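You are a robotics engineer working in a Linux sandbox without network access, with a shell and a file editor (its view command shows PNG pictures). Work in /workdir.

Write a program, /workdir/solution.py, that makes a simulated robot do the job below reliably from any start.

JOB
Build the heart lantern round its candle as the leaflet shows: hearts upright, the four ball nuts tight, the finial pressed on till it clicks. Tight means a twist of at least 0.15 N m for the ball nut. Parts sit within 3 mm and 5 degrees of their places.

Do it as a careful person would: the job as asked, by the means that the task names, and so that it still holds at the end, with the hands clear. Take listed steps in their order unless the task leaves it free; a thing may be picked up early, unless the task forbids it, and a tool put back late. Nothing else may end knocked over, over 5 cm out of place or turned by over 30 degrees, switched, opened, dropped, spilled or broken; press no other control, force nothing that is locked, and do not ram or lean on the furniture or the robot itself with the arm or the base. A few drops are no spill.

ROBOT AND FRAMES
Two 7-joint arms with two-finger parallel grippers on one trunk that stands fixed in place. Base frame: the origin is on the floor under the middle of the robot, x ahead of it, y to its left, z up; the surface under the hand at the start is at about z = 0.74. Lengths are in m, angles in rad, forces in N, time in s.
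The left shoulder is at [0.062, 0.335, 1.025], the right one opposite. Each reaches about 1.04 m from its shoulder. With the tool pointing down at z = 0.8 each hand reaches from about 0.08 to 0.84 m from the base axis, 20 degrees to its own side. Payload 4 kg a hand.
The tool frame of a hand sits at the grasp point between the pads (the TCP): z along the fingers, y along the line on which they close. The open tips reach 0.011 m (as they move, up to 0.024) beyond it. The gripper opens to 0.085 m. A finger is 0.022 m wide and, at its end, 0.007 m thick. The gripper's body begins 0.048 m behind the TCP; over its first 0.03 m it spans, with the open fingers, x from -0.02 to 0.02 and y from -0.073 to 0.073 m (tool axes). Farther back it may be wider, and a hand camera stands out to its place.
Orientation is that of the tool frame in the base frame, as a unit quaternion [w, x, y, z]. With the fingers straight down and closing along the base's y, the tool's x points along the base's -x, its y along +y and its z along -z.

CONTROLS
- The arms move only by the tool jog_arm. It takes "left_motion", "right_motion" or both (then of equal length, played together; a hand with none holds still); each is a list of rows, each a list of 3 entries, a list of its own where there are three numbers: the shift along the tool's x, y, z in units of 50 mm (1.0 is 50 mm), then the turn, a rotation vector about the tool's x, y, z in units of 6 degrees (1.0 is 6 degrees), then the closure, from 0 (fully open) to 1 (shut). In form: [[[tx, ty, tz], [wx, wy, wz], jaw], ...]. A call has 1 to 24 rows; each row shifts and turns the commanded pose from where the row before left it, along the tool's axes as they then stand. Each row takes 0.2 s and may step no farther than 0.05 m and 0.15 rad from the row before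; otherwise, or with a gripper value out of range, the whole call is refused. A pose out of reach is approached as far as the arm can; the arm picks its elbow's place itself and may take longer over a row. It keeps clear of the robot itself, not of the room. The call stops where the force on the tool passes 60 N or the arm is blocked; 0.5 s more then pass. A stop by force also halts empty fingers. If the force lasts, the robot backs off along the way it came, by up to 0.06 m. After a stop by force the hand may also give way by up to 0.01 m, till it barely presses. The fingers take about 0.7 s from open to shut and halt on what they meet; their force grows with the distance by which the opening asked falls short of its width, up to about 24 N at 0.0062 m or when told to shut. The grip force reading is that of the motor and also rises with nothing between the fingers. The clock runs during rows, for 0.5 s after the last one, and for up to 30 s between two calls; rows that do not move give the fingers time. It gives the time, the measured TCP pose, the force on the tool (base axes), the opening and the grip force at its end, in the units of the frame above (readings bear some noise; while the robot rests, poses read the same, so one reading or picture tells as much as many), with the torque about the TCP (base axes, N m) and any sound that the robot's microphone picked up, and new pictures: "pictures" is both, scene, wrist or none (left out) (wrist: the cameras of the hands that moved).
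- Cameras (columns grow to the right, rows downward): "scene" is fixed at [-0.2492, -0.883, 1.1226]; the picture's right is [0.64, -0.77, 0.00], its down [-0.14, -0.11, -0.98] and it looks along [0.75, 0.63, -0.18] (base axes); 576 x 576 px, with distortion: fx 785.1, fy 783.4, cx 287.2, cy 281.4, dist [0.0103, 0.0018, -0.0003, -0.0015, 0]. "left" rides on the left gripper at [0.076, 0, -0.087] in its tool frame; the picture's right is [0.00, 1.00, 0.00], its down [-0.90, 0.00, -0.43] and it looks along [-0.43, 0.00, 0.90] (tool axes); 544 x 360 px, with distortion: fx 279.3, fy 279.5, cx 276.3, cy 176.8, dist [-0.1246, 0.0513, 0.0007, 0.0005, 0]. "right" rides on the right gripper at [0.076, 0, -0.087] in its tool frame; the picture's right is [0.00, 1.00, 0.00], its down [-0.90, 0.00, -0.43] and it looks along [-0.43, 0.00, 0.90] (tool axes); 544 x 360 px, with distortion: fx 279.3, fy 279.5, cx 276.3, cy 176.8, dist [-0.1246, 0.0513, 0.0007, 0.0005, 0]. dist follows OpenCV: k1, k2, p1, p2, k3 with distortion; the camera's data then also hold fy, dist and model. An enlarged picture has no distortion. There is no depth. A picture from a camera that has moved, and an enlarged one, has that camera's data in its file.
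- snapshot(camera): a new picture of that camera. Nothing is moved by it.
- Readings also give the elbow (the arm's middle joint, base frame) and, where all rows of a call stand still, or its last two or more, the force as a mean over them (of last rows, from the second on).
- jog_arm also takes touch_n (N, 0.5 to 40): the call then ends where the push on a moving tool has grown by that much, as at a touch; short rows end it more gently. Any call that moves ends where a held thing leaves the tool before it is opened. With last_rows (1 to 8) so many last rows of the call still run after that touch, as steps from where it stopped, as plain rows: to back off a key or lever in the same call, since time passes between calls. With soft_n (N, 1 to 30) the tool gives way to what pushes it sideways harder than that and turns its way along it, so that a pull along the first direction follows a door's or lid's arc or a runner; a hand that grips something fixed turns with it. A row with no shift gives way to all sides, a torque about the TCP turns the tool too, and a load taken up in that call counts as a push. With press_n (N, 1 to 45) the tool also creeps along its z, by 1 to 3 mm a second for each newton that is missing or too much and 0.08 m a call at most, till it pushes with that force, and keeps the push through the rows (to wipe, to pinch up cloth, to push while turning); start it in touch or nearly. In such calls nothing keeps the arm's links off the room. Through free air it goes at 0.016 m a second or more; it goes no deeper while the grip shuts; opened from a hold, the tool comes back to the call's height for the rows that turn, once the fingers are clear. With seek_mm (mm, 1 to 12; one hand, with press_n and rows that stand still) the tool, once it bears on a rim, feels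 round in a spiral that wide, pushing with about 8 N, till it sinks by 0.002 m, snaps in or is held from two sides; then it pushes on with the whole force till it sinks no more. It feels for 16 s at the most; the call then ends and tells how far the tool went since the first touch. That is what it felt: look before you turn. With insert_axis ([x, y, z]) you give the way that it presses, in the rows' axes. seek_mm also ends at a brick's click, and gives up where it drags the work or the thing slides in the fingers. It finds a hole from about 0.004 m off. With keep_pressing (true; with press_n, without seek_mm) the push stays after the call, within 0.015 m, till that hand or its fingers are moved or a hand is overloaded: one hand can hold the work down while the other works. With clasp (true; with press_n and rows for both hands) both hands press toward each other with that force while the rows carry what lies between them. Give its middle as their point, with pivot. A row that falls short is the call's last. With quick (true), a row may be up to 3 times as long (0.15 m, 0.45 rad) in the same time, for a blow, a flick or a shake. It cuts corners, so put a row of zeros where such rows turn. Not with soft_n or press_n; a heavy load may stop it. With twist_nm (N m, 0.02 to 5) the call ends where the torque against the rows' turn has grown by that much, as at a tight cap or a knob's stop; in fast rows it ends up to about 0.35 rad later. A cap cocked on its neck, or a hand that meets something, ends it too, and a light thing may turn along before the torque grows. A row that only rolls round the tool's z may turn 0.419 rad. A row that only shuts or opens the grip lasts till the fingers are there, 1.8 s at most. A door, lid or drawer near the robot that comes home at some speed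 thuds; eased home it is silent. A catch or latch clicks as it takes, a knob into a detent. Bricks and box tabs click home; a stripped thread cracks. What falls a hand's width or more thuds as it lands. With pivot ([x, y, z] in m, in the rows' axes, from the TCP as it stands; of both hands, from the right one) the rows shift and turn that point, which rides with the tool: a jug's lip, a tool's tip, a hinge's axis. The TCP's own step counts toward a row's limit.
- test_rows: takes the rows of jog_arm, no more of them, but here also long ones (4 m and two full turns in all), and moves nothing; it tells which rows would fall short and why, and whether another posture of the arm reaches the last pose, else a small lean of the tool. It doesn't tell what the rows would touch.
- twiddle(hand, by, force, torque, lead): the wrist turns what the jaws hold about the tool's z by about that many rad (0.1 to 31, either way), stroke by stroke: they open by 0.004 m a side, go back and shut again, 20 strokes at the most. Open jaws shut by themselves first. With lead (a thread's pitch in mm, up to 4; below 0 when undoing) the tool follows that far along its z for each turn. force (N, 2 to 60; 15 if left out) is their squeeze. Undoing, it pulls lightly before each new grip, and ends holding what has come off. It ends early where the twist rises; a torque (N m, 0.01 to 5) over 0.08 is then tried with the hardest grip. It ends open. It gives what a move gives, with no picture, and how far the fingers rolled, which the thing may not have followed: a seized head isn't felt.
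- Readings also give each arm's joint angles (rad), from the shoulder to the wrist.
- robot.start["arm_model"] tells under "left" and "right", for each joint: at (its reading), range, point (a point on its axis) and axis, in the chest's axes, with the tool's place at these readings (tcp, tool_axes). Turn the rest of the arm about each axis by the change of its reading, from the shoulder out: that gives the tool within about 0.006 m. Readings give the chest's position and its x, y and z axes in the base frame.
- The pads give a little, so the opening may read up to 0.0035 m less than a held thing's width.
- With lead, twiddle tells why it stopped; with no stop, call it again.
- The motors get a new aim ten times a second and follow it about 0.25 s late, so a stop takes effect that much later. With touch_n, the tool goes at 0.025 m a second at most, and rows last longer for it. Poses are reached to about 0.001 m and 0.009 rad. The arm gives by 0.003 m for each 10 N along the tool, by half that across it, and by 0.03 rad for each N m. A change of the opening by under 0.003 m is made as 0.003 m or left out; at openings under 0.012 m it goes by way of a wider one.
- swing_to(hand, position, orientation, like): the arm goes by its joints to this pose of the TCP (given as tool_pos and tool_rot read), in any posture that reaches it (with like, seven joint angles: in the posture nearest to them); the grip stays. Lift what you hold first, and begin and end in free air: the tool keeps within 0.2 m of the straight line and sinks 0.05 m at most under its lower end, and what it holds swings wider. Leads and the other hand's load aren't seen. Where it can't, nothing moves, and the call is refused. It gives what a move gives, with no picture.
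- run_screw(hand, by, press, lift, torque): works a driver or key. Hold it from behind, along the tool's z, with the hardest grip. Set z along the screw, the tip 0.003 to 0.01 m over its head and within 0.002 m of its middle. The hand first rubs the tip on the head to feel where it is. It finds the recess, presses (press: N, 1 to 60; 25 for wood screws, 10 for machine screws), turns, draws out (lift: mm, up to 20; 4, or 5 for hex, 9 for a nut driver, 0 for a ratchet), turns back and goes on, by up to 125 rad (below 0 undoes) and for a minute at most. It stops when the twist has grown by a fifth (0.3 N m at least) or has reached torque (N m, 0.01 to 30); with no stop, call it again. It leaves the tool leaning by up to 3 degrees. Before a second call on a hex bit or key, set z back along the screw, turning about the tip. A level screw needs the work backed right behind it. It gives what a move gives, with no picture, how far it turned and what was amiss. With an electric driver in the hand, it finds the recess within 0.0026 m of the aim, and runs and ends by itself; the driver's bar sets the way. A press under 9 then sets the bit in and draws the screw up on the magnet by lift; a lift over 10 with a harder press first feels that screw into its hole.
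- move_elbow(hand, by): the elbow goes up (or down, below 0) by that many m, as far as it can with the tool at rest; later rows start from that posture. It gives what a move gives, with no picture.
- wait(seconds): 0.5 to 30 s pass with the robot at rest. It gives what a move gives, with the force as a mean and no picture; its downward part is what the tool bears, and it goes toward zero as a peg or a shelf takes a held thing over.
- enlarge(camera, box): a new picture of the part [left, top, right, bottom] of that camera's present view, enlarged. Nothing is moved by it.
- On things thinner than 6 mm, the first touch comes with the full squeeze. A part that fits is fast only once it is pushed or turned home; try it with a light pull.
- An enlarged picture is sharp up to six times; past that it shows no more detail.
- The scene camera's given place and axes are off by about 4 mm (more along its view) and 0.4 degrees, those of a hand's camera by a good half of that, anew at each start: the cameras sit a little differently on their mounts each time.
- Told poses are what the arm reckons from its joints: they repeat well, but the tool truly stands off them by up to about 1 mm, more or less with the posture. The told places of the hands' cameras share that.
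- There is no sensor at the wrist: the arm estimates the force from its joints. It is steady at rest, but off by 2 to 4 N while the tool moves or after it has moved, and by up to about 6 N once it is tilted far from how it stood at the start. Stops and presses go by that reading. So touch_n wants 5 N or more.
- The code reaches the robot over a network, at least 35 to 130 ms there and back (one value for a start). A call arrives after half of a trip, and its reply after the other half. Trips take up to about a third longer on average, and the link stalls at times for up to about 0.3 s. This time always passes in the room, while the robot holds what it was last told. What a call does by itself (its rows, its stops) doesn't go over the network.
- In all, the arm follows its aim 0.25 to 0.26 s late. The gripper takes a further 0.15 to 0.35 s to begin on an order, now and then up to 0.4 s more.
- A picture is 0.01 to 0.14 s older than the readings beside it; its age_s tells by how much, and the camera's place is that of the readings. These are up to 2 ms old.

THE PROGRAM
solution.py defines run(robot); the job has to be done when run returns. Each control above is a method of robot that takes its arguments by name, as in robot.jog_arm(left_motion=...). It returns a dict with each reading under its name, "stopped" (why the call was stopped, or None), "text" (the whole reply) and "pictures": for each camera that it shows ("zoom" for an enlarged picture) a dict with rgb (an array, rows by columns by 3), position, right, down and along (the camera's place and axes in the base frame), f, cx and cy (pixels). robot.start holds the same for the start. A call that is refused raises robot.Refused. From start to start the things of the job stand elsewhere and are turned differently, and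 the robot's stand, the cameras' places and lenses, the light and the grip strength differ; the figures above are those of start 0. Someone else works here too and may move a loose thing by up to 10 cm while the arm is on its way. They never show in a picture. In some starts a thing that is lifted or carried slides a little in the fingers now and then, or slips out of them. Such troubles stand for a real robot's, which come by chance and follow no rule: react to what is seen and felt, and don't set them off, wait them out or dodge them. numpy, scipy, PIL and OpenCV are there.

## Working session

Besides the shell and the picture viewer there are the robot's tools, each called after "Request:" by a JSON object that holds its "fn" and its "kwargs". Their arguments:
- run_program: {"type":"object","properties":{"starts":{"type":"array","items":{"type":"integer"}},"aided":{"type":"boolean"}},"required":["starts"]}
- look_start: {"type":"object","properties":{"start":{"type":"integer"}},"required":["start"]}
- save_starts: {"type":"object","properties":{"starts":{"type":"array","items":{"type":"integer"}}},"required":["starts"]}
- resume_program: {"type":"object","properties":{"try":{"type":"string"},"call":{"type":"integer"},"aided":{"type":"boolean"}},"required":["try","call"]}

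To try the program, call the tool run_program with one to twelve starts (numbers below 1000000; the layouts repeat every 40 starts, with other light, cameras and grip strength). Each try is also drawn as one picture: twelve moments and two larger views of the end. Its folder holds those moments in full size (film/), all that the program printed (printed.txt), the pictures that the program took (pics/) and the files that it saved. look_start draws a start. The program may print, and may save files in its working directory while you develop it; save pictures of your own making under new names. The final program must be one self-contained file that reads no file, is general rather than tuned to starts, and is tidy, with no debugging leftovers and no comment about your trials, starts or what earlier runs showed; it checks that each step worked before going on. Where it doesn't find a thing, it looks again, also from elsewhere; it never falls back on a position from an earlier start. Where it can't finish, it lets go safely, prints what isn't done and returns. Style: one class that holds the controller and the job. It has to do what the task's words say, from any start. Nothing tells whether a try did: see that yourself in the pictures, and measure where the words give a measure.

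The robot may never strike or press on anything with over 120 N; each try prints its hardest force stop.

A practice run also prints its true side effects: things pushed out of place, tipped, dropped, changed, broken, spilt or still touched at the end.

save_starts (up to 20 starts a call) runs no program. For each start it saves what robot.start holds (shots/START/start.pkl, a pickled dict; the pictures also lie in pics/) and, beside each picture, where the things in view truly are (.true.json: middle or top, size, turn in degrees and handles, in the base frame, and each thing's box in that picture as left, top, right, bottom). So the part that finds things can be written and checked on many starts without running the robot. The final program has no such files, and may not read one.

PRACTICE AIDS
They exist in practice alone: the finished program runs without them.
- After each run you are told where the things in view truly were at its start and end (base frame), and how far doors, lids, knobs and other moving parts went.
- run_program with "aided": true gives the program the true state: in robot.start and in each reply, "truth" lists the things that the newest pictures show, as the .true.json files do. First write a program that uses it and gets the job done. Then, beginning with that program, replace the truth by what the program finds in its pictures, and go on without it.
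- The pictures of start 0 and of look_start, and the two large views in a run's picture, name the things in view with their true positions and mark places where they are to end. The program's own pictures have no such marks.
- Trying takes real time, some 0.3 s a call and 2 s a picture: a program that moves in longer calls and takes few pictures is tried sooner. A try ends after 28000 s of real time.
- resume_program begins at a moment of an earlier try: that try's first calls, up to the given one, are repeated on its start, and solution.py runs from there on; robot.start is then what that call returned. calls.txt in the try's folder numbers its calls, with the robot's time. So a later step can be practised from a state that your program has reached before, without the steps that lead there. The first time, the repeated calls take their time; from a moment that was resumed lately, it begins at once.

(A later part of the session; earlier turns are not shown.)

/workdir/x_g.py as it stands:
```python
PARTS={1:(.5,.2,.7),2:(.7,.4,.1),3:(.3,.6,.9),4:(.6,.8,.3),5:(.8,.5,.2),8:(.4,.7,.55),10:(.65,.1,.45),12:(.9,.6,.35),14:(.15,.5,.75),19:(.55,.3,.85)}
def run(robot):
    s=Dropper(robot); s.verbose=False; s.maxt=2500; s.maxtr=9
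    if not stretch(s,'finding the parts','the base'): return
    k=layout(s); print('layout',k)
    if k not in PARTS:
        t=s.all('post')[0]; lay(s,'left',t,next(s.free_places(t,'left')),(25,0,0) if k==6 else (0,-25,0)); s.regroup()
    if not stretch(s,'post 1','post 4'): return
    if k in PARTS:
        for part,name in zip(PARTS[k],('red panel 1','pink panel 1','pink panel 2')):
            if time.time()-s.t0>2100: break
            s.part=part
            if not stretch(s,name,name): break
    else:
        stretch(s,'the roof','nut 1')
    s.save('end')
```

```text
truly, at the start (base frame, m): lantern base middle [0.698, 0.017, 0.749], turned -109.0 degrees; corner post middle [0.745, 0.437, 0.821], turned -90.0 degrees; red heart panel middle [0.746, -0.166, 0.807], turned -79.0 degrees; corner post middle [0.745, 0.379, 0.821], turned -90.0 degrees; pink heart panel middle [0.77, -0.291, 0.807], turned -79.0 degrees; corner post middle [0.745, 0.321, 0.821], turned -90.0 degrees; red heart panel middle [0.716, -0.302, 0.807], turned -79.0 degrees; corner post middle [0.745, 0.263, 0.821], turned -90.0 degrees; pink heart panel middle [0.692, -0.176, 0.807], turned -79.0 degrees; gold candle cup middle [0.65, 0.35, 0.769], turned -90.0 degrees; battery pillar candle middle [0.65, 0.43, 0.799], turned -90.0 degrees; lantern roof middle [0.575, -0.264, 0.787], turned -79.0 degrees; ball nut middle [0.664, 0.163, 0.751], turned -175.0 degrees; ball nut middle [0.542, 0.501, 0.751], turned 155.0 degrees; ball nut middle [0.481, 0.465, 0.751], turned 79.0 degrees; ball nut middle [0.46, 0.139, 0.751], turned 165.0 degrees
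truly, at the end (base frame, m): lantern base middle [0.526, -0.001, 0.749], turned -90.0 degrees; corner post middle [0.471, 0.054, 0.824], turned 90.0 degrees; red heart panel middle [0.746, -0.166, 0.807], turned -79.0 degrees; corner post middle [0.581, 0.054, 0.824], turned 0.0 degrees; pink heart panel middle [0.77, -0.291, 0.807], turned -79.0 degrees; corner post middle [0.58, -0.056, 0.824], turned -90.0 degrees; red heart panel middle [0.706, -0.242, 0.833], turned -52.0 degrees; corner post middle [0.471, -0.056, 0.824], turned -179.0 degrees; pink heart panel middle [0.694, -0.175, 0.807], turned -79.0 degrees; gold candle cup middle [0.65, 0.35, 0.769], turned -90.0 degrees; battery pillar candle middle [0.65, 0.43, 0.799], turned -90.0 degrees; lantern roof middle [0.575, -0.264, 0.787], turned -79.0 degrees; ball nut middle [0.664, 0.163, 0.751], turned -175.0 degrees; ball nut middle [0.542, 0.501, 0.751], turned 155.0 degrees; ball nut middle [0.481, 0.465, 0.751], turned 79.0 degrees; ball nut middle [0.557, 0.281, 0.766], turned -165.0 degrees
layout 14
  #173 t268 r  (692.9,-249.1,1053.6) y-50.1 t0.1 F [1.2, 0.2, -0.5] Mz -0.01 w34.0 q0.5,-0.9   {'heard': 'thud'}
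  TROUBLE #173 dropped on purpose at (693.1,-249.8,940.0) y-50.2 t0.1 | stretch>attempt>advance>fit_panel>find_grooves
  fit29 sight #192 (696.4,-253.7,816.9) y-52.2 t27.4 d [0.1 2.7 0.6] q0.20
  fit30 sight #192 (736.1,-210.0,930.5) y127.8 t27.4 d [-0.9  1.9  1.3] q0.20
  fit31 confirm #201 (714.9,-235.5,767.7) y127.7 t0.0 d [-0.1  0.3 -0.3] q0.36
  fit32 sight #219 (697.1,-254.1,818.8) y-52.5 t26.4 d [-0.4  3.4  1.7] q0.21
  fit33 sight #219 (734.0,-210.7,933.4) y127.5 t26.4 d [-1.6  1.   3. ] q0.21
  fit34 confirm #228 (714.8,-235.5,767.5) y127.7 t0.0 d [ 0.8 -0.5 -0.5] q0.37
  fit35 sight #246 (718.1,-230.0,869.2) y-58.0 t24.4 d [-1.5  0.3 -1.4] q0.13
  fit36 sight #246 (698.2,-278.9,985.8) y122.0 t24.4 d [-0.2  3.2  0.1] q0.13
  fit37 sight #264 (696.8,-253.4,821.3) y-52.5 t27.2 d [-0.5  4.1  3.4] q0.20
  fit38 sight #264 (736.6,-210.6,935.2) y127.5 t27.2 d [-0.6  1.5  4.4] q0.20
  fit39 sight #282 (695.6,-252.1,811.0) y-52.6 t24.9 d [-1.6  3.1 -3.8] q0.20
  fit40 sight #282 (734.9,-215.2,927.1) y127.4 t24.9 d [-0.6 -2.9 -2.1] q0.20
  fit41 sight #309 (718.2,-232.2,863.5) y-52.3 t13.7 d [-1.8 -2.9  9.5] q0.40
  fit42 sight #309 (695.1,-251.9,987.9) y127.7 t13.7 d [ 6.3  6.2 13.1] q0.40
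  TROUBLE #347 the red panel wasn't found again | regroup>regroup>_recover>recover>hunt
GAVE UP in red panel 1
== CKPT trouble call 350 t 541.7 real 1115
== CKPT end call 350 t 541.7 real 1115

start 139: the program ran to its end; ended at 500 s after 286 calls; force stops 0; side effects: none; picture: runs/035_start139/film.png
truly, at the start (base frame, m): lantern base middle [0.598, -0.151, 0.749], turned 107.0 degrees; corner post middle [0.679, 0.327, 0.821], turned -92.0 degrees; red heart panel middle [0.712, -0.342, 0.807], turned -79.0 degrees; corner post middle [0.677, 0.269, 0.821], turned -92.0 degrees; pink heart panel middle [0.736, -0.468, 0.807], turned -79.0 degrees; corner post middle [0.676, 0.211, 0.821], turned -92.0 degrees; red heart panel middle [0.682, -0.478, 0.807], turned -79.0 degrees; corner post middle [0.674, 0.153, 0.821], turned -92.0 degrees; pink heart panel middle [0.658, -0.352, 0.807], turned -79.0 degrees; gold candle cup middle [0.581, 0.243, 0.769], turned -92.0 degrees; battery pillar candle middle [0.511, 0.006, 0.784], turned -160.0 degrees; lantern roof middle [0.54, -0.44, 0.787], turned -79.0 degrees; ball nut middle [0.408, 0.278, 0.751], turned -2.0 degrees; ball nut middle [0.588, 0.002, 0.751], turned -40.0 degrees; ball nut middle [0.435, 0.101, 0.751], turned 134.0 degrees; ball nut middle [0.636, 0.37, 0.751], turned -48.0 degrees
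truly, at the end (base frame, m): lantern base middle [0.489, -0.011, 0.749], turned 90.0 degrees; corner post middle [0.679, 0.327, 0.821], turned -92.0 degrees; red heart panel middle [0.712, -0.342, 0.807], turned -79.0 degrees; corner post middle [0.751, 0.139, 0.749], turned -27.0 degrees; pink heart panel middle [0.736, -0.468, 0.807], turned -79.0 degrees; corner post middle [0.544, -0.066, 0.824], turned -90.0 degrees; red heart panel middle [0.682, -0.478, 0.807], turned -79.0 degrees; corner post middle [0.434, -0.066, 0.824], turned -180.0 degrees; pink heart panel middle [0.658, -0.352, 0.807], turned -79.0 degrees; gold candle cup middle [0.581, 0.243, 0.769], turned -92.0 degrees; battery pillar candle middle [0.494, 0.31, 0.799], turned -130.0 degrees; lantern roof middle [0.54, -0.44, 0.787], turned -79.0 degrees; ball nut middle [0.408, 0.278, 0.751], turned -2.0 degrees; ball nut middle [0.485, 0.191, 0.766], turned -25.0 degrees; ball nut middle [0.545, 0.409, 0.751], turned -135.0 degrees; ball nut middle [0.636, 0.37, 0.751], turned -48.0 degrees
layout 19
  #143 t245 l  (594.3,37.7,1028.5) y-90.4 t0.3 F [-1.5, -0.2, 1.1] Mz 0.02 w0.0 q-0.4,1.0  STOP 6: the held thing left the tool {'heard': 'thud, thud'}
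  TROUBLE #143 the post slipped from the fingers | carry>settle>travel>follow>check_hold
  RECOVERED post #144-167 (593.8,38.2,966.5) y89.5 t0.1 -> (625.0,3.5,748.3) y-10.1 t89.9
  RECOVERED post #205-228 (645.0,180.0,831.5) y165.0 t0.0 -> (644.6,179.8,831.8) y-104.7 t0.0
  #255 t449 l  (677.0,270.5,1027.6) y-91.5 t0.1 F [-0.6, -0.1, 0.0] Mz 0.04 w0.0 q-0.0,1.5  STOP 5: the held thing left the tool 
  TROUBLE #255 the post slipped from the fingers | carry>settle>travel>follow>check_hold
  RECOVERED post #256-279 (677.1,269.6,964.6) y88.6 t0.1 -> (749.9,141.0,749.6) y153.0 t90.0
  TROUBLE #279 there is no room or reach to take the post | turn_over>stage>shift>take>grasp
  TROUBLE #280 there is no room or reach to take the post | turn_over>stage>shift>take>grasp
  TROUBLE #281 there is no room or reach to take the post | turn_over>stage>shift>take>grasp
  TROUBLE #282 there is no room or reach to take the post | turn_over>stage>shift>take>grasp
  TROUBLE #283 there is no room or reach to take the post | turn_over>stage>shift>take>grasp
GAVE UP in post 3
== CKPT trouble call 286 t 497.7 real 1079

start 126: the program ran to its end; ended at 857 s after 502 calls; force stops 0; side effects: none; picture: runs/035_start126/film.png
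truly, at the start (base frame, m): lantern base middle [0.51, 0.057, 0.749], turned 44.0 degrees; corner post middle [0.645, 0.437, 0.821], turned -90.0 degrees; red heart panel middle [0.662, -0.22, 0.807], turned -80.0 degrees; corner post middle [0.645, 0.379, 0.821], turned -90.0 degrees; pink heart panel middle [0.684, -0.346, 0.807], turned -80.0 degrees; corner post middle [0.645, 0.321, 0.821], turned -90.0 degrees; red heart panel middle [0.63, -0.356, 0.807], turned -80.0 degrees; corner post middle [0.645, 0.263, 0.821], turned -90.0 degrees; pink heart panel middle [0.608, -0.23, 0.807], turned -80.0 degrees; gold candle cup middle [0.55, 0.35, 0.769], turned -90.0 degrees; battery pillar candle middle [0.55, 0.43, 0.799], turned -90.0 degrees; lantern roof middle [0.489, -0.315, 0.787], turned -80.0 degrees; ball nut middle [0.383, 0.436, 0.751], turned -144.0 degrees; ball nut middle [0.639, 0.487, 0.751], turned 93.0 degrees; ball nut middle [0.37, 0.164, 0.751], turned 129.0 degrees; ball nut middle [0.494, 0.399, 0.766], turned 67.0 degrees
truly, at the end (base frame, m): lantern base middle [0.49, 0.01, 0.749], turned 90.0 degrees; corner post middle [0.645, 0.437, 0.821], turned -90.0 degrees; red heart panel middle [0.662, -0.22, 0.807], turned -80.0 degrees; corner post middle [0.645, 0.379, 0.821], turned -90.0 degrees; pink heart panel middle [0.684, -0.346, 0.807], turned -80.0 degrees; corner post middle [0.645, 0.321, 0.821], turned -90.0 degrees; red heart panel middle [0.63, -0.356, 0.807], turned -80.0 degrees; corner post middle [0.522, 0.356, 0.78], turned 139.0 degrees; pink heart panel middle [0.608, -0.23, 0.807], turned -80.0 degrees; gold candle cup middle [0.469, 0.303, 0.769], turned -95.0 degrees; battery pillar candle middle [0.55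, 0.43, 0.799], turned -90.0 degrees; lantern roof middle [0.489, -0.315, 0.787], turned -80.0 degrees; ball nut middle [0.383, 0.436, 0.751], turned -144.0 degrees; ball nut middle [0.639, 0.487, 0.751], turned 93.0 degrees; ball nut middle [0.37, 0.164, 0.751], turned 129.0 degrees; ball nut middle [0.494, 0.399, 0.766], turned 67.0 degrees
4 t504 l  (498.3,263.9,1074.1) y-29.9 t29.6 F [-1.8, -2.0, -1.3] Mz -0.19 w35.2 q0.3,0.4   {'left hand out of reach, approached as far as the arm can': 'row 1 (row 1: joint 6 at its end (1 is at the shoulder); short by 0.037 m and 0.052 rad)'}
  RECOVERED post #302-327 (455.0,290.0,831.5) y-120.0 t0.0 -> (521.5,228.3,768.2) y39.9 t72.5
  TROUBLE #327 the post fell over again | stretch>attempt>advance>fit_post>fit_part
  #369 t620 l  (499.7,265.5,1075.2) y-30.1 t29.1 F [-1.9, -1.2, 0.1] Mz -0.13 w35.2 q0.1,0.4   {'left hand out of reach, approached as far as the arm can': 'row 6 (row 6: joint 6 at its end (1 is at the shoulder); short by 0.005 m and 0.0 rad)'}
  #370 t620 l  (498.0,264.9,1079.7) y-29.8 t28.7 F [-1.3, -2.0, 0.8] Mz -0.04 w35.2 q0.3,0.4   {'left hand out of reach, approached as far as the arm can': 'row 1 (row 1: joint 6 at its end (1 is at the shoulder); short by 0.031 m and 0.035 rad)'}
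  RECOVERED post #368-392 (455.0,290.0,831.5) y-120.0 t0.0 -> (479.1,185.8,756.9) y40.8 t83.4
  TROUBLE #392 the post fell over again | stretch>attempt>advance>fit_post>fit_part
  #431 t727 l  (498.5,265.4,1074.6) y-29.7 t29.1 F [-2.5, -1.3, -0.7] Mz -0.2 w35.2 q0.1,0.4   {'left hand out of reach, approached as far as the arm can': 'row 6 (row 6: joint 6 at its end (1 is at the shoulder); short by 0.006 m and 0.0 rad)'}
  #432 t729 l  (497.8,264.2,1079.0) y-29.6 t28.6 F [-1.2, -1.7, -0.8] Mz -0.13 w35.2 q0.4,0.5   {'left hand out of reach, approached as far as the arm can': 'row 1 (row 1: joint 6 at its end (1 is at the shoulder); short by 0.032 m and 0.035 rad)'}
  RECOVERED post #430-454 (455.0,290.0,831.5) y-120.0 t0.0 -> (512.2,218.8,760.8) y6.0 t79.4
  TROUBLE #454 the post fell over again | stretch>attempt>advance>fit_post>fit_part
  #474 t806 l  (500.6,263.8,1074.2) y-29.9 t29.1 F [-0.9, -2.7, -0.8] Mz -0.2 w35.2 q0.1,0.4   {'left hand out of reach, approached as far as the arm can': 'row 5 (row 5: joint 6 at its end (1 is at the shoulder); short by 0.005 m and 0.0 rad)'}
  #475 t807 l  (499.4,263.1,1078.3) y-29.5 t28.7 F [-1.5, -2.2, 0.0] Mz -0.12 w35.2 q0.2,0.4   {'left hand out of reach, approached as far as the arm can': 'row 1 (row 1: joint 6 at its end (1 is at the shoulder); short by 0.032 m and 0.035 rad)'}
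  RECOVERED post #473-499 (455.0,290.0,831.5) y-120.0 t0.0 -> (520.0,355.9,780.6) y139.0 t75.2
  TROUBLE #499 the post fell over again | stretch>attempt>advance>fit_post>fit_part
GAVE UP in post 1
== CKPT trouble call 502 t 856.0 real 1758

start 129: the program ran to its end; ended at 232 s after 147 calls; force stops 0; side effects: none; picture: runs/035_start129/film.png
truly, at the start (base frame, m): lantern base middle [0.551, -0.117, 0.749], turned 104.0 degrees; corner post middle [0.645, 0.287, 0.821], turned -90.0 degrees; red heart panel middle [0.691, -0.359, 0.807], turned -91.0 degrees; corner post middle [0.645, 0.229, 0.821], turned -90.0 degrees; pink heart panel middle [0.688, -0.487, 0.807], turned -91.0 degrees; corner post middle [0.645, 0.171, 0.821], turned -90.0 degrees; red heart panel middle [0.633, -0.486, 0.807], turned -91.0 degrees; corner post middle [0.645, 0.113, 0.821], turned -90.0 degrees; pink heart panel middle [0.636, -0.358, 0.807], turned -91.0 degrees; gold candle cup middle [0.55, 0.2, 0.769], turned -90.0 degrees; battery pillar candle middle [0.429, 0.033, 0.784], turned 157.0 degrees; lantern roof middle [0.502, -0.419, 0.787], turned -91.0 degrees; ball nut middle [0.727, 0.12, 0.751], turned 64.0 degrees; ball nut middle [0.579, 0.346, 0.751], turned -128.0 degrees; ball nut middle [0.671, 0.059, 0.751], turned -44.0 degrees; ball nut middle [0.386, 0.179, 0.751], turned 60.0 degrees
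truly, at the end (base frame, m): lantern base middle [0.489, -0.011, 0.749], turned 91.0 degrees; corner post middle [0.645, 0.287, 0.821], turned -90.0 degrees; red heart panel middle [0.691, -0.359, 0.807], turned -91.0 degrees; corner post middle [0.645, 0.229, 0.821], turned -90.0 degrees; pink heart panel middle [0.688, -0.487, 0.807], turned -91.0 degrees; corner post middle [0.645, 0.171, 0.821], turned -90.0 degrees; red heart panel middle [0.633, -0.486, 0.807], turned -91.0 degrees; corner post middle [0.389, 0.408, 0.749], turned -89.0 degrees; pink heart panel middle [0.636, -0.358, 0.807], turned -91.0 degrees; gold candle cup middle [0.55, 0.2, 0.769], turned -90.0 degrees; battery pillar candle middle [0.457, 0.26, 0.799], turned -173.0 degrees; lantern roof middle [0.502, -0.419, 0.787], turned -91.0 degrees; ball nut middle [0.727, 0.12, 0.751], turned 64.0 degrees; ball nut middle [0.579, 0.346, 0.751], turned -128.0 degrees; ball nut middle [0.671, 0.059, 0.751], turned -44.0 degrees; ball nut middle [0.386, 0.179, 0.751], turned 60.0 degrees
layout 9
  RECOVERED post #118-139 (416.7,410.0,813.3) y180.0 t25.0 -> (391.8,407.5,749.3) y-88.7 t89.8
  TROUBLE #139 there is no room or reach to take the post | turn_over>stage>shift>take>grasp
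  TROUBLE #140 there is no room or reach to take the post | turn_over>stage>shift>take>grasp
  TROUBLE #141 there is no room or reach to take the post | turn_over>stage>shift>take>grasp
  TROUBLE #142 there is no room or reach to take the post | turn_over>stage>shift>take>grasp
  TROUBLE #143 there is no room or reach to take the post | turn_over>stage>shift>take>grasp
  TROUBLE #144 there is no room or reach to take the post | turn_over>stage>shift>take>grasp
GAVE UP in post 1
== CKPT trouble call 147 t 227.2 real 475
```

```bash
cd /workdir
sed -n '/RECOVERED post #302/q;p' runs/035_start126/log.txt | grep -v "^  fit\|locate" | tail -48 | cut -c1-150; echo; grep -B12 -m1 "TROUBLE" runs/035_start130/log.txt | cut -c1-150
```

```text
  #273 t453 l  (496.5,186.8,779.4) y-79.9 t6.1 F [-1.6, -2.2, 0.2] Mz -0.02 w17.9 q-0.1,0.8   
  #274 t454 l  (497.0,186.1,795.9) y-79.9 t6.0 F [-1.3, -2.1, -1.8] Mz -0.17 w17.9 q-0.1,0.8   
  #275 t455 l  (496.7,185.6,923.0) y-79.9 t6.1 F [-1.7, -2.7, -1.7] Mz -0.01 w17.9 q-0.2,0.9   
  #276 t457 l  (589.4,269.5,922.4) y-104.8 t11.9 F [-1.5, -1.3, -0.5] Mz 0.0 w17.9 q-0.4,1.7   
  #277 t459 l  (589.0,268.8,801.8) y-104.8 t11.8 F [-1.0, -3.0, -0.6] Mz -0.07 w17.9 q-0.3,1.7   
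  #278 t461 l  (588.9,268.7,782.8) y-104.8 t11.8 F [-1.9, -1.6, 0.4] Mz -0.02 w17.9 q-0.3,1.7 {'touch_n': 5} STOP 6: touch 
  #279 t462 l  (588.9,268.7,782.8) y-104.8 t11.8 F [-1.9, -1.7, 0.1] Mz -0.01 w35.2 q-0.3,1.7   
  #280 t464 l  (591.6,278.9,832.4) y-104.8 t11.8 F [-2.5, -2.6, -1.9] Mz -0.12 w35.2 q-0.4,1.8   
  #281 t465 l  (591.8,278.9,892.4) y-104.8 t11.8 F [-1.6, -2.9, 0.1] Mz -0.07 w35.2 q-0.4,1.7   
  #282 t467 l  (588.5,266.7,892.1) y-66.6 t0.9 F [-1.1, -1.8, -0.7] Mz -0.07 w35.2 q-0.1,1.0   
  #283 t470 l  (585.6,253.9,891.7) y-28.2 t13.4 F [-1.9, -2.6, -0.5] Mz -0.08 w35.2 q0.2,0.2   
  #284 t472 l  (582.0,242.3,891.9) y7.3 t26.0 F [-1.6, -2.6, -0.2] Mz -0.04 w35.2 q0.5,-0.6   
  #285 t474 l  (578.6,231.2,891.6) y36.1 t37.0 F [-0.1, -3.0, 0.4] Mz 0.2 w35.2 q0.7,-1.2   
  #286 t475 l move_elbow (578.9,231.5,891.5) y36.0 t37.1 F [-1.9, -2.1, -0.4] Mz -0.11 w35.2 q0.3,-1.4 {'by': 0.2}  
  #287 t477 l  (576.1,220.6,891.5) y75.0 t48.0 F [-1.4, -1.9, -0.1] Mz -0.03 w35.2 q0.6,-2.0   
  #288 t479 l move_elbow (576.5,221.0,891.7) y75.0 t48.0 F [-1.9, -2.2, 1.9] Mz -0.01 w35.2 q0.2,-2.2 {'by': 0.2}  
  #289 t480 l  (575.7,221.4,826.4) y75.0 t48.0 F [-2.6, -2.4, 1.2] Mz -0.17 w35.2 q0.2,-2.3   
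  #291 t481 l  (577.6,227.5,822.4) y74.9 t48.0 F [-2.4, -2.4, 1.4] Mz -0.02 w35.2 q0.2,-2.3   
  #292 t484 l  (589.9,271.4,781.0) y75.0 t48.0 F [-1.3, -2.8, 1.4] Mz 0.1 w35.2 q0.2,-2.3 {'touch_n': 8.0}  
  #293 t486 l  (589.8,271.2,780.9) y75.0 t48.0 F [-1.3, -2.7, 1.4] Mz 0.1 w17.9 q0.2,-2.3   
  #294 t487 l  (590.0,271.2,797.9) y75.0 t48.0 F [-2.4, -2.2, -0.7] Mz -0.11 w17.9 q0.2,-2.3   
  #295 t489 l  (590.1,271.7,973.0) y74.9 t48.0 F [-1.3, -1.3, 0.7] Mz -0.08 w17.9 q0.2,-2.1   
  #296 t491 l  (546.9,275.0,972.7) y31.8 t37.4 F [-2.7, -2.1, 0.0] Mz -0.2 w17.9 q-0.0,-1.2   
  #297 t493 l  (507.8,278.2,973.5) y8.6 t35.8 F [-2.0, -3.0, 0.1] Mz -0.24 w17.9 q-0.2,-0.5   
  #298 t496 l  (469.4,281.4,972.9) y-30.1 t42.2 F [-2.1, -2.8, -0.7] Mz -0.29 w17.9 q-0.4,0.1   
  #299 t497 l  (469.5,281.3,879.0) y-30.0 t42.9 F [-3.5, -2.6, 13.9] Mz -0.12 w17.9 q-0.4,0.0   
  #300 t498 l  (469.4,281.6,878.6) y-30.1 t42.4 F [-2.0, -2.1, 0.3] Mz -0.08 w17.9 q-0.4,0.0 {'touch_n': 5} STOP 2: touch 
  #301 t499 l  (469.4,281.7,878.5) y-30.1 t42.4 F [-1.8, -2.1, -0.6] Mz -0.09 w35.2 q-0.4,0.0   
  #302 t501 l  (498.7,264.6,915.5) y-30.0 t42.3 F [-4.0, -3.1, 0.4] Mz -0.27 w35.2 q-0.4,0.1   
  #303 t503 l  (498.8,264.9,1069.3) y-30.2 t30.0 F [-2.7, -1.1, 0.7] Mz -0.13 w35.2 q0.3,0.5   {'left hand out of reach, approached as far as the arm 
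  #304 t504 l  (498.3,263.9,1074.1) y-29.9 t29.6 F [-1.8, -2.0, -1.3] Mz -0.19 w35.2 q0.3,0.4   {'left hand out of reach, approached as far as the arm
  #305 t507 l  (419.7,169.3,1110.3) y0.2 t25.7 F [-1.0, -2.9, -0.4] Mz -0.08 w35.2 q0.2,-0.7   
  #307 t508 l  (419.1,290.5,1109.9) y0.2 t25.7 F [-0.7, -2.5, 0.0] Mz 0.04 w35.2 q0.4,-0.4   
  #308 t510 l  (419.2,290.1,1109.8) y0.2 t25.7 F [-0.8, -2.5, 0.1] Mz 0.04 w35.2 q0.4,-0.4   
  #310 t511 l  (419.2,410.2,1110.1) y0.2 t25.7 F [-0.2, -2.9, 0.0] Mz -0.03 w35.2 q0.8,0.0   
  #311 t512 l  (419.3,409.9,1109.8) y0.1 t25.7 F [-0.2, -2.8, -0.1] Mz -0.03 w35.2 q0.8,0.0   
  #313 t532 l  (471.9,311.2,1109.4) y-37.6 t13.0 F [-1.4, -0.5, -0.3] Mz -0.11 w35.2 q0.9,0.7   
  #314 t534 l  (524.0,214.1,1110.0) y-74.4 t0.1 F [-1.3, -2.8, -1.3] Mz -0.06 w35.2 q0.7,1.3   
  #315 t536 l  (524.2,213.3,949.4) y-74.3 t0.1 F [-1.1, -1.7, 0.3] Mz -0.08 w35.2 q0.7,1.4   
  #316 t538 l move_elbow (524.3,213.7,950.0) y-74.3 t0.1 F [-2.4, -1.9, 0.5] Mz 0.04 w35.2 q0.6,1.3 {'by': 0.2}  
  #318 t539 l  (524.0,213.3,949.7) y-74.3 t0.1 F [-2.4, -1.9, 0.5] Mz 0.05 w35.2 q0.6,1.3   
  #319 t541 l  (532.0,223.4,949.9) y-33.8 t0.2 F [-2.0, -2.9, 0.5] Mz -0.07 w35.2 q0.7,0.7   
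  #320 t542 l move_elbow (531.9,223.9,949.6) y-33.8 t0.2 F [-1.6, -2.8, 0.1] Mz -0.06 w35.2 q0.3,0.5 {'by': 0.2}  
  #321 t544 l  (538.5,232.0,949.8) y-0.1 t0.3 F [-1.4, -1.7, 0.8] Mz -0.01 w35.2 q0.4,-0.0   
  #323 t545 l  (538.4,232.5,950.0) y-0.1 t0.4 F [-1.4, -1.7, 0.8] Mz -0.02 w35.2 q0.4,0.0   
  #324 t547 l  (529.9,243.3,949.6) y41.0 t0.1 F [-0.5, -2.6, -0.8] Mz -0.06 w35.2 q0.6,-0.6   
  #325 t549 l  (523.4,252.1,949.9) y74.5 t0.3 F [-1.3, -2.0, -1.3] Mz -0.14 w35.2 q0.8,-1.1   
  #326 t550 l move_elbow (523.5,252.3,949.6) y74.8 t0.1 F [-0.9, -3.3, -0.6] Mz -0.04 w35.2 q0.3,-1.3 {'by': 0.2}  

  #12 t21 r  (558.9,-360.0,1109.7) y-0.0 t25.5 F [-0.5, -2.0, -2.5] Mz 0.19 w85.1 q0.2,0.1   
  #13 t23 r  (559.6,-139.1,1109.8) y0.0 t25.5 F [-0.4, -2.7, -1.5] Mz 0.12 w85.1 q0.0,-0.5   
  #15 t25 r  (449.3,-385.8,1110.3) y-0.0 t0.3 F [0.3, 0.9, 0.3] Mz -0.03 w85.1 q0.3,0.2   
  #16 t26 r  (449.3,-385.4,1079.6) y0.0 t0.1 F [0.0, -0.5, 0.1] Mz 0.04 w85.1 q0.3,0.2   
  #17 t28 l  (449.9,385.0,1109.8) y0.0 t0.1 F [-0.6, 0.0, -1.6] Mz 0.03 w85.1 q-0.1,0.1   
  #18 t29 l  (560.1,440.0,1110.0) y0.0 t25.4 F [-1.9, 0.6, -0.9] Mz -0.12 w85.1 q-0.0,0.3   
  #20 t30 l  (560.7,439.9,1109.8) y0.0 t25.4 F [-1.9, 0.6, -1.0] Mz -0.12 w85.1 q-0.0,0.3   
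  #21 t32 l  (560.4,249.1,1109.5) y-0.1 t25.4 F [-0.7, -0.2, -1.4] Mz 0.0 w85.1 q-0.1,-0.3   
  #23 t33 l  (561.1,250.0,1110.0) y0.0 t25.4 F [-0.5, -0.2, -1.8] Mz -0.02 w85.1 q-0.1,-0.3   
  #24 t35 l  (561.1,59.7,1109.7) y-0.1 t25.4 F [0.4, -0.8, -0.2] Mz 0.01 w85.1 q-0.2,-0.8   
  #26 t43 l  (492.0,-270.7,1111.3) y1.6 t32.2 F [3.8, 34.5, -1.5] Mz -0.9 w79.5 q-0.1,-1.1   
  #27 t45 l  (480.2,-305.5,1086.3) y1.6 t30.7 F [0.3, 1.9, -0.5] Mz -0.14 w85.1 q-0.1,-1.1  STOP 5: the arm was blocked 
  TROUBLE #27 the left hand was stopped on its way | attempt>advance>survey>calibrate>travel
```

```bash
cd /workdir && ls && wc -l src/*.py
```

```text
__pycache__
build.py
ck.py
ckpt
core0.py
dev.py
e1.py
e2.py
e3.py
ed.py
homes.npy
lantern.py
lantern_old.py
lib0.py
mock.py
mont.py
o1.txt
o2.txt
p1.py
panelcases.pkl
pics
racks.npy
runs
shots
solution.py
src
src_old
start0
sv.py
t1.py
t10.py
t11.py
t12.py
t13.py
t14.py
t15.py
t16.py
t17.py
t18.py
t2.py
t20.py
t21.py
t22.py
t23.py
t24.py
t25.py
t26.py
t27.py
t28.py
t29.py
t3.py
t30.py
t31.py
t32.py
t33.py
t4.py
t4b.py
t5.py
t6.py
t7.py
t8.py
t9.py
v
vis0.py
x_a.py
x_b.py
x_c.py
x_d.py
x_e.py
x_f.py
x_g.py
x_survey.py
   232 src/10_head.py
   165 src/20_kit.py
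   231 src/30_motion.py
   240 src/40_vision.py
   253 src/50_find.py
   205 src/60_handle.py
   192 src/70_job.py
   123 src/75_panel.py
   186 src/80_top.py
    69 src/90_run.py
  1896 total
```

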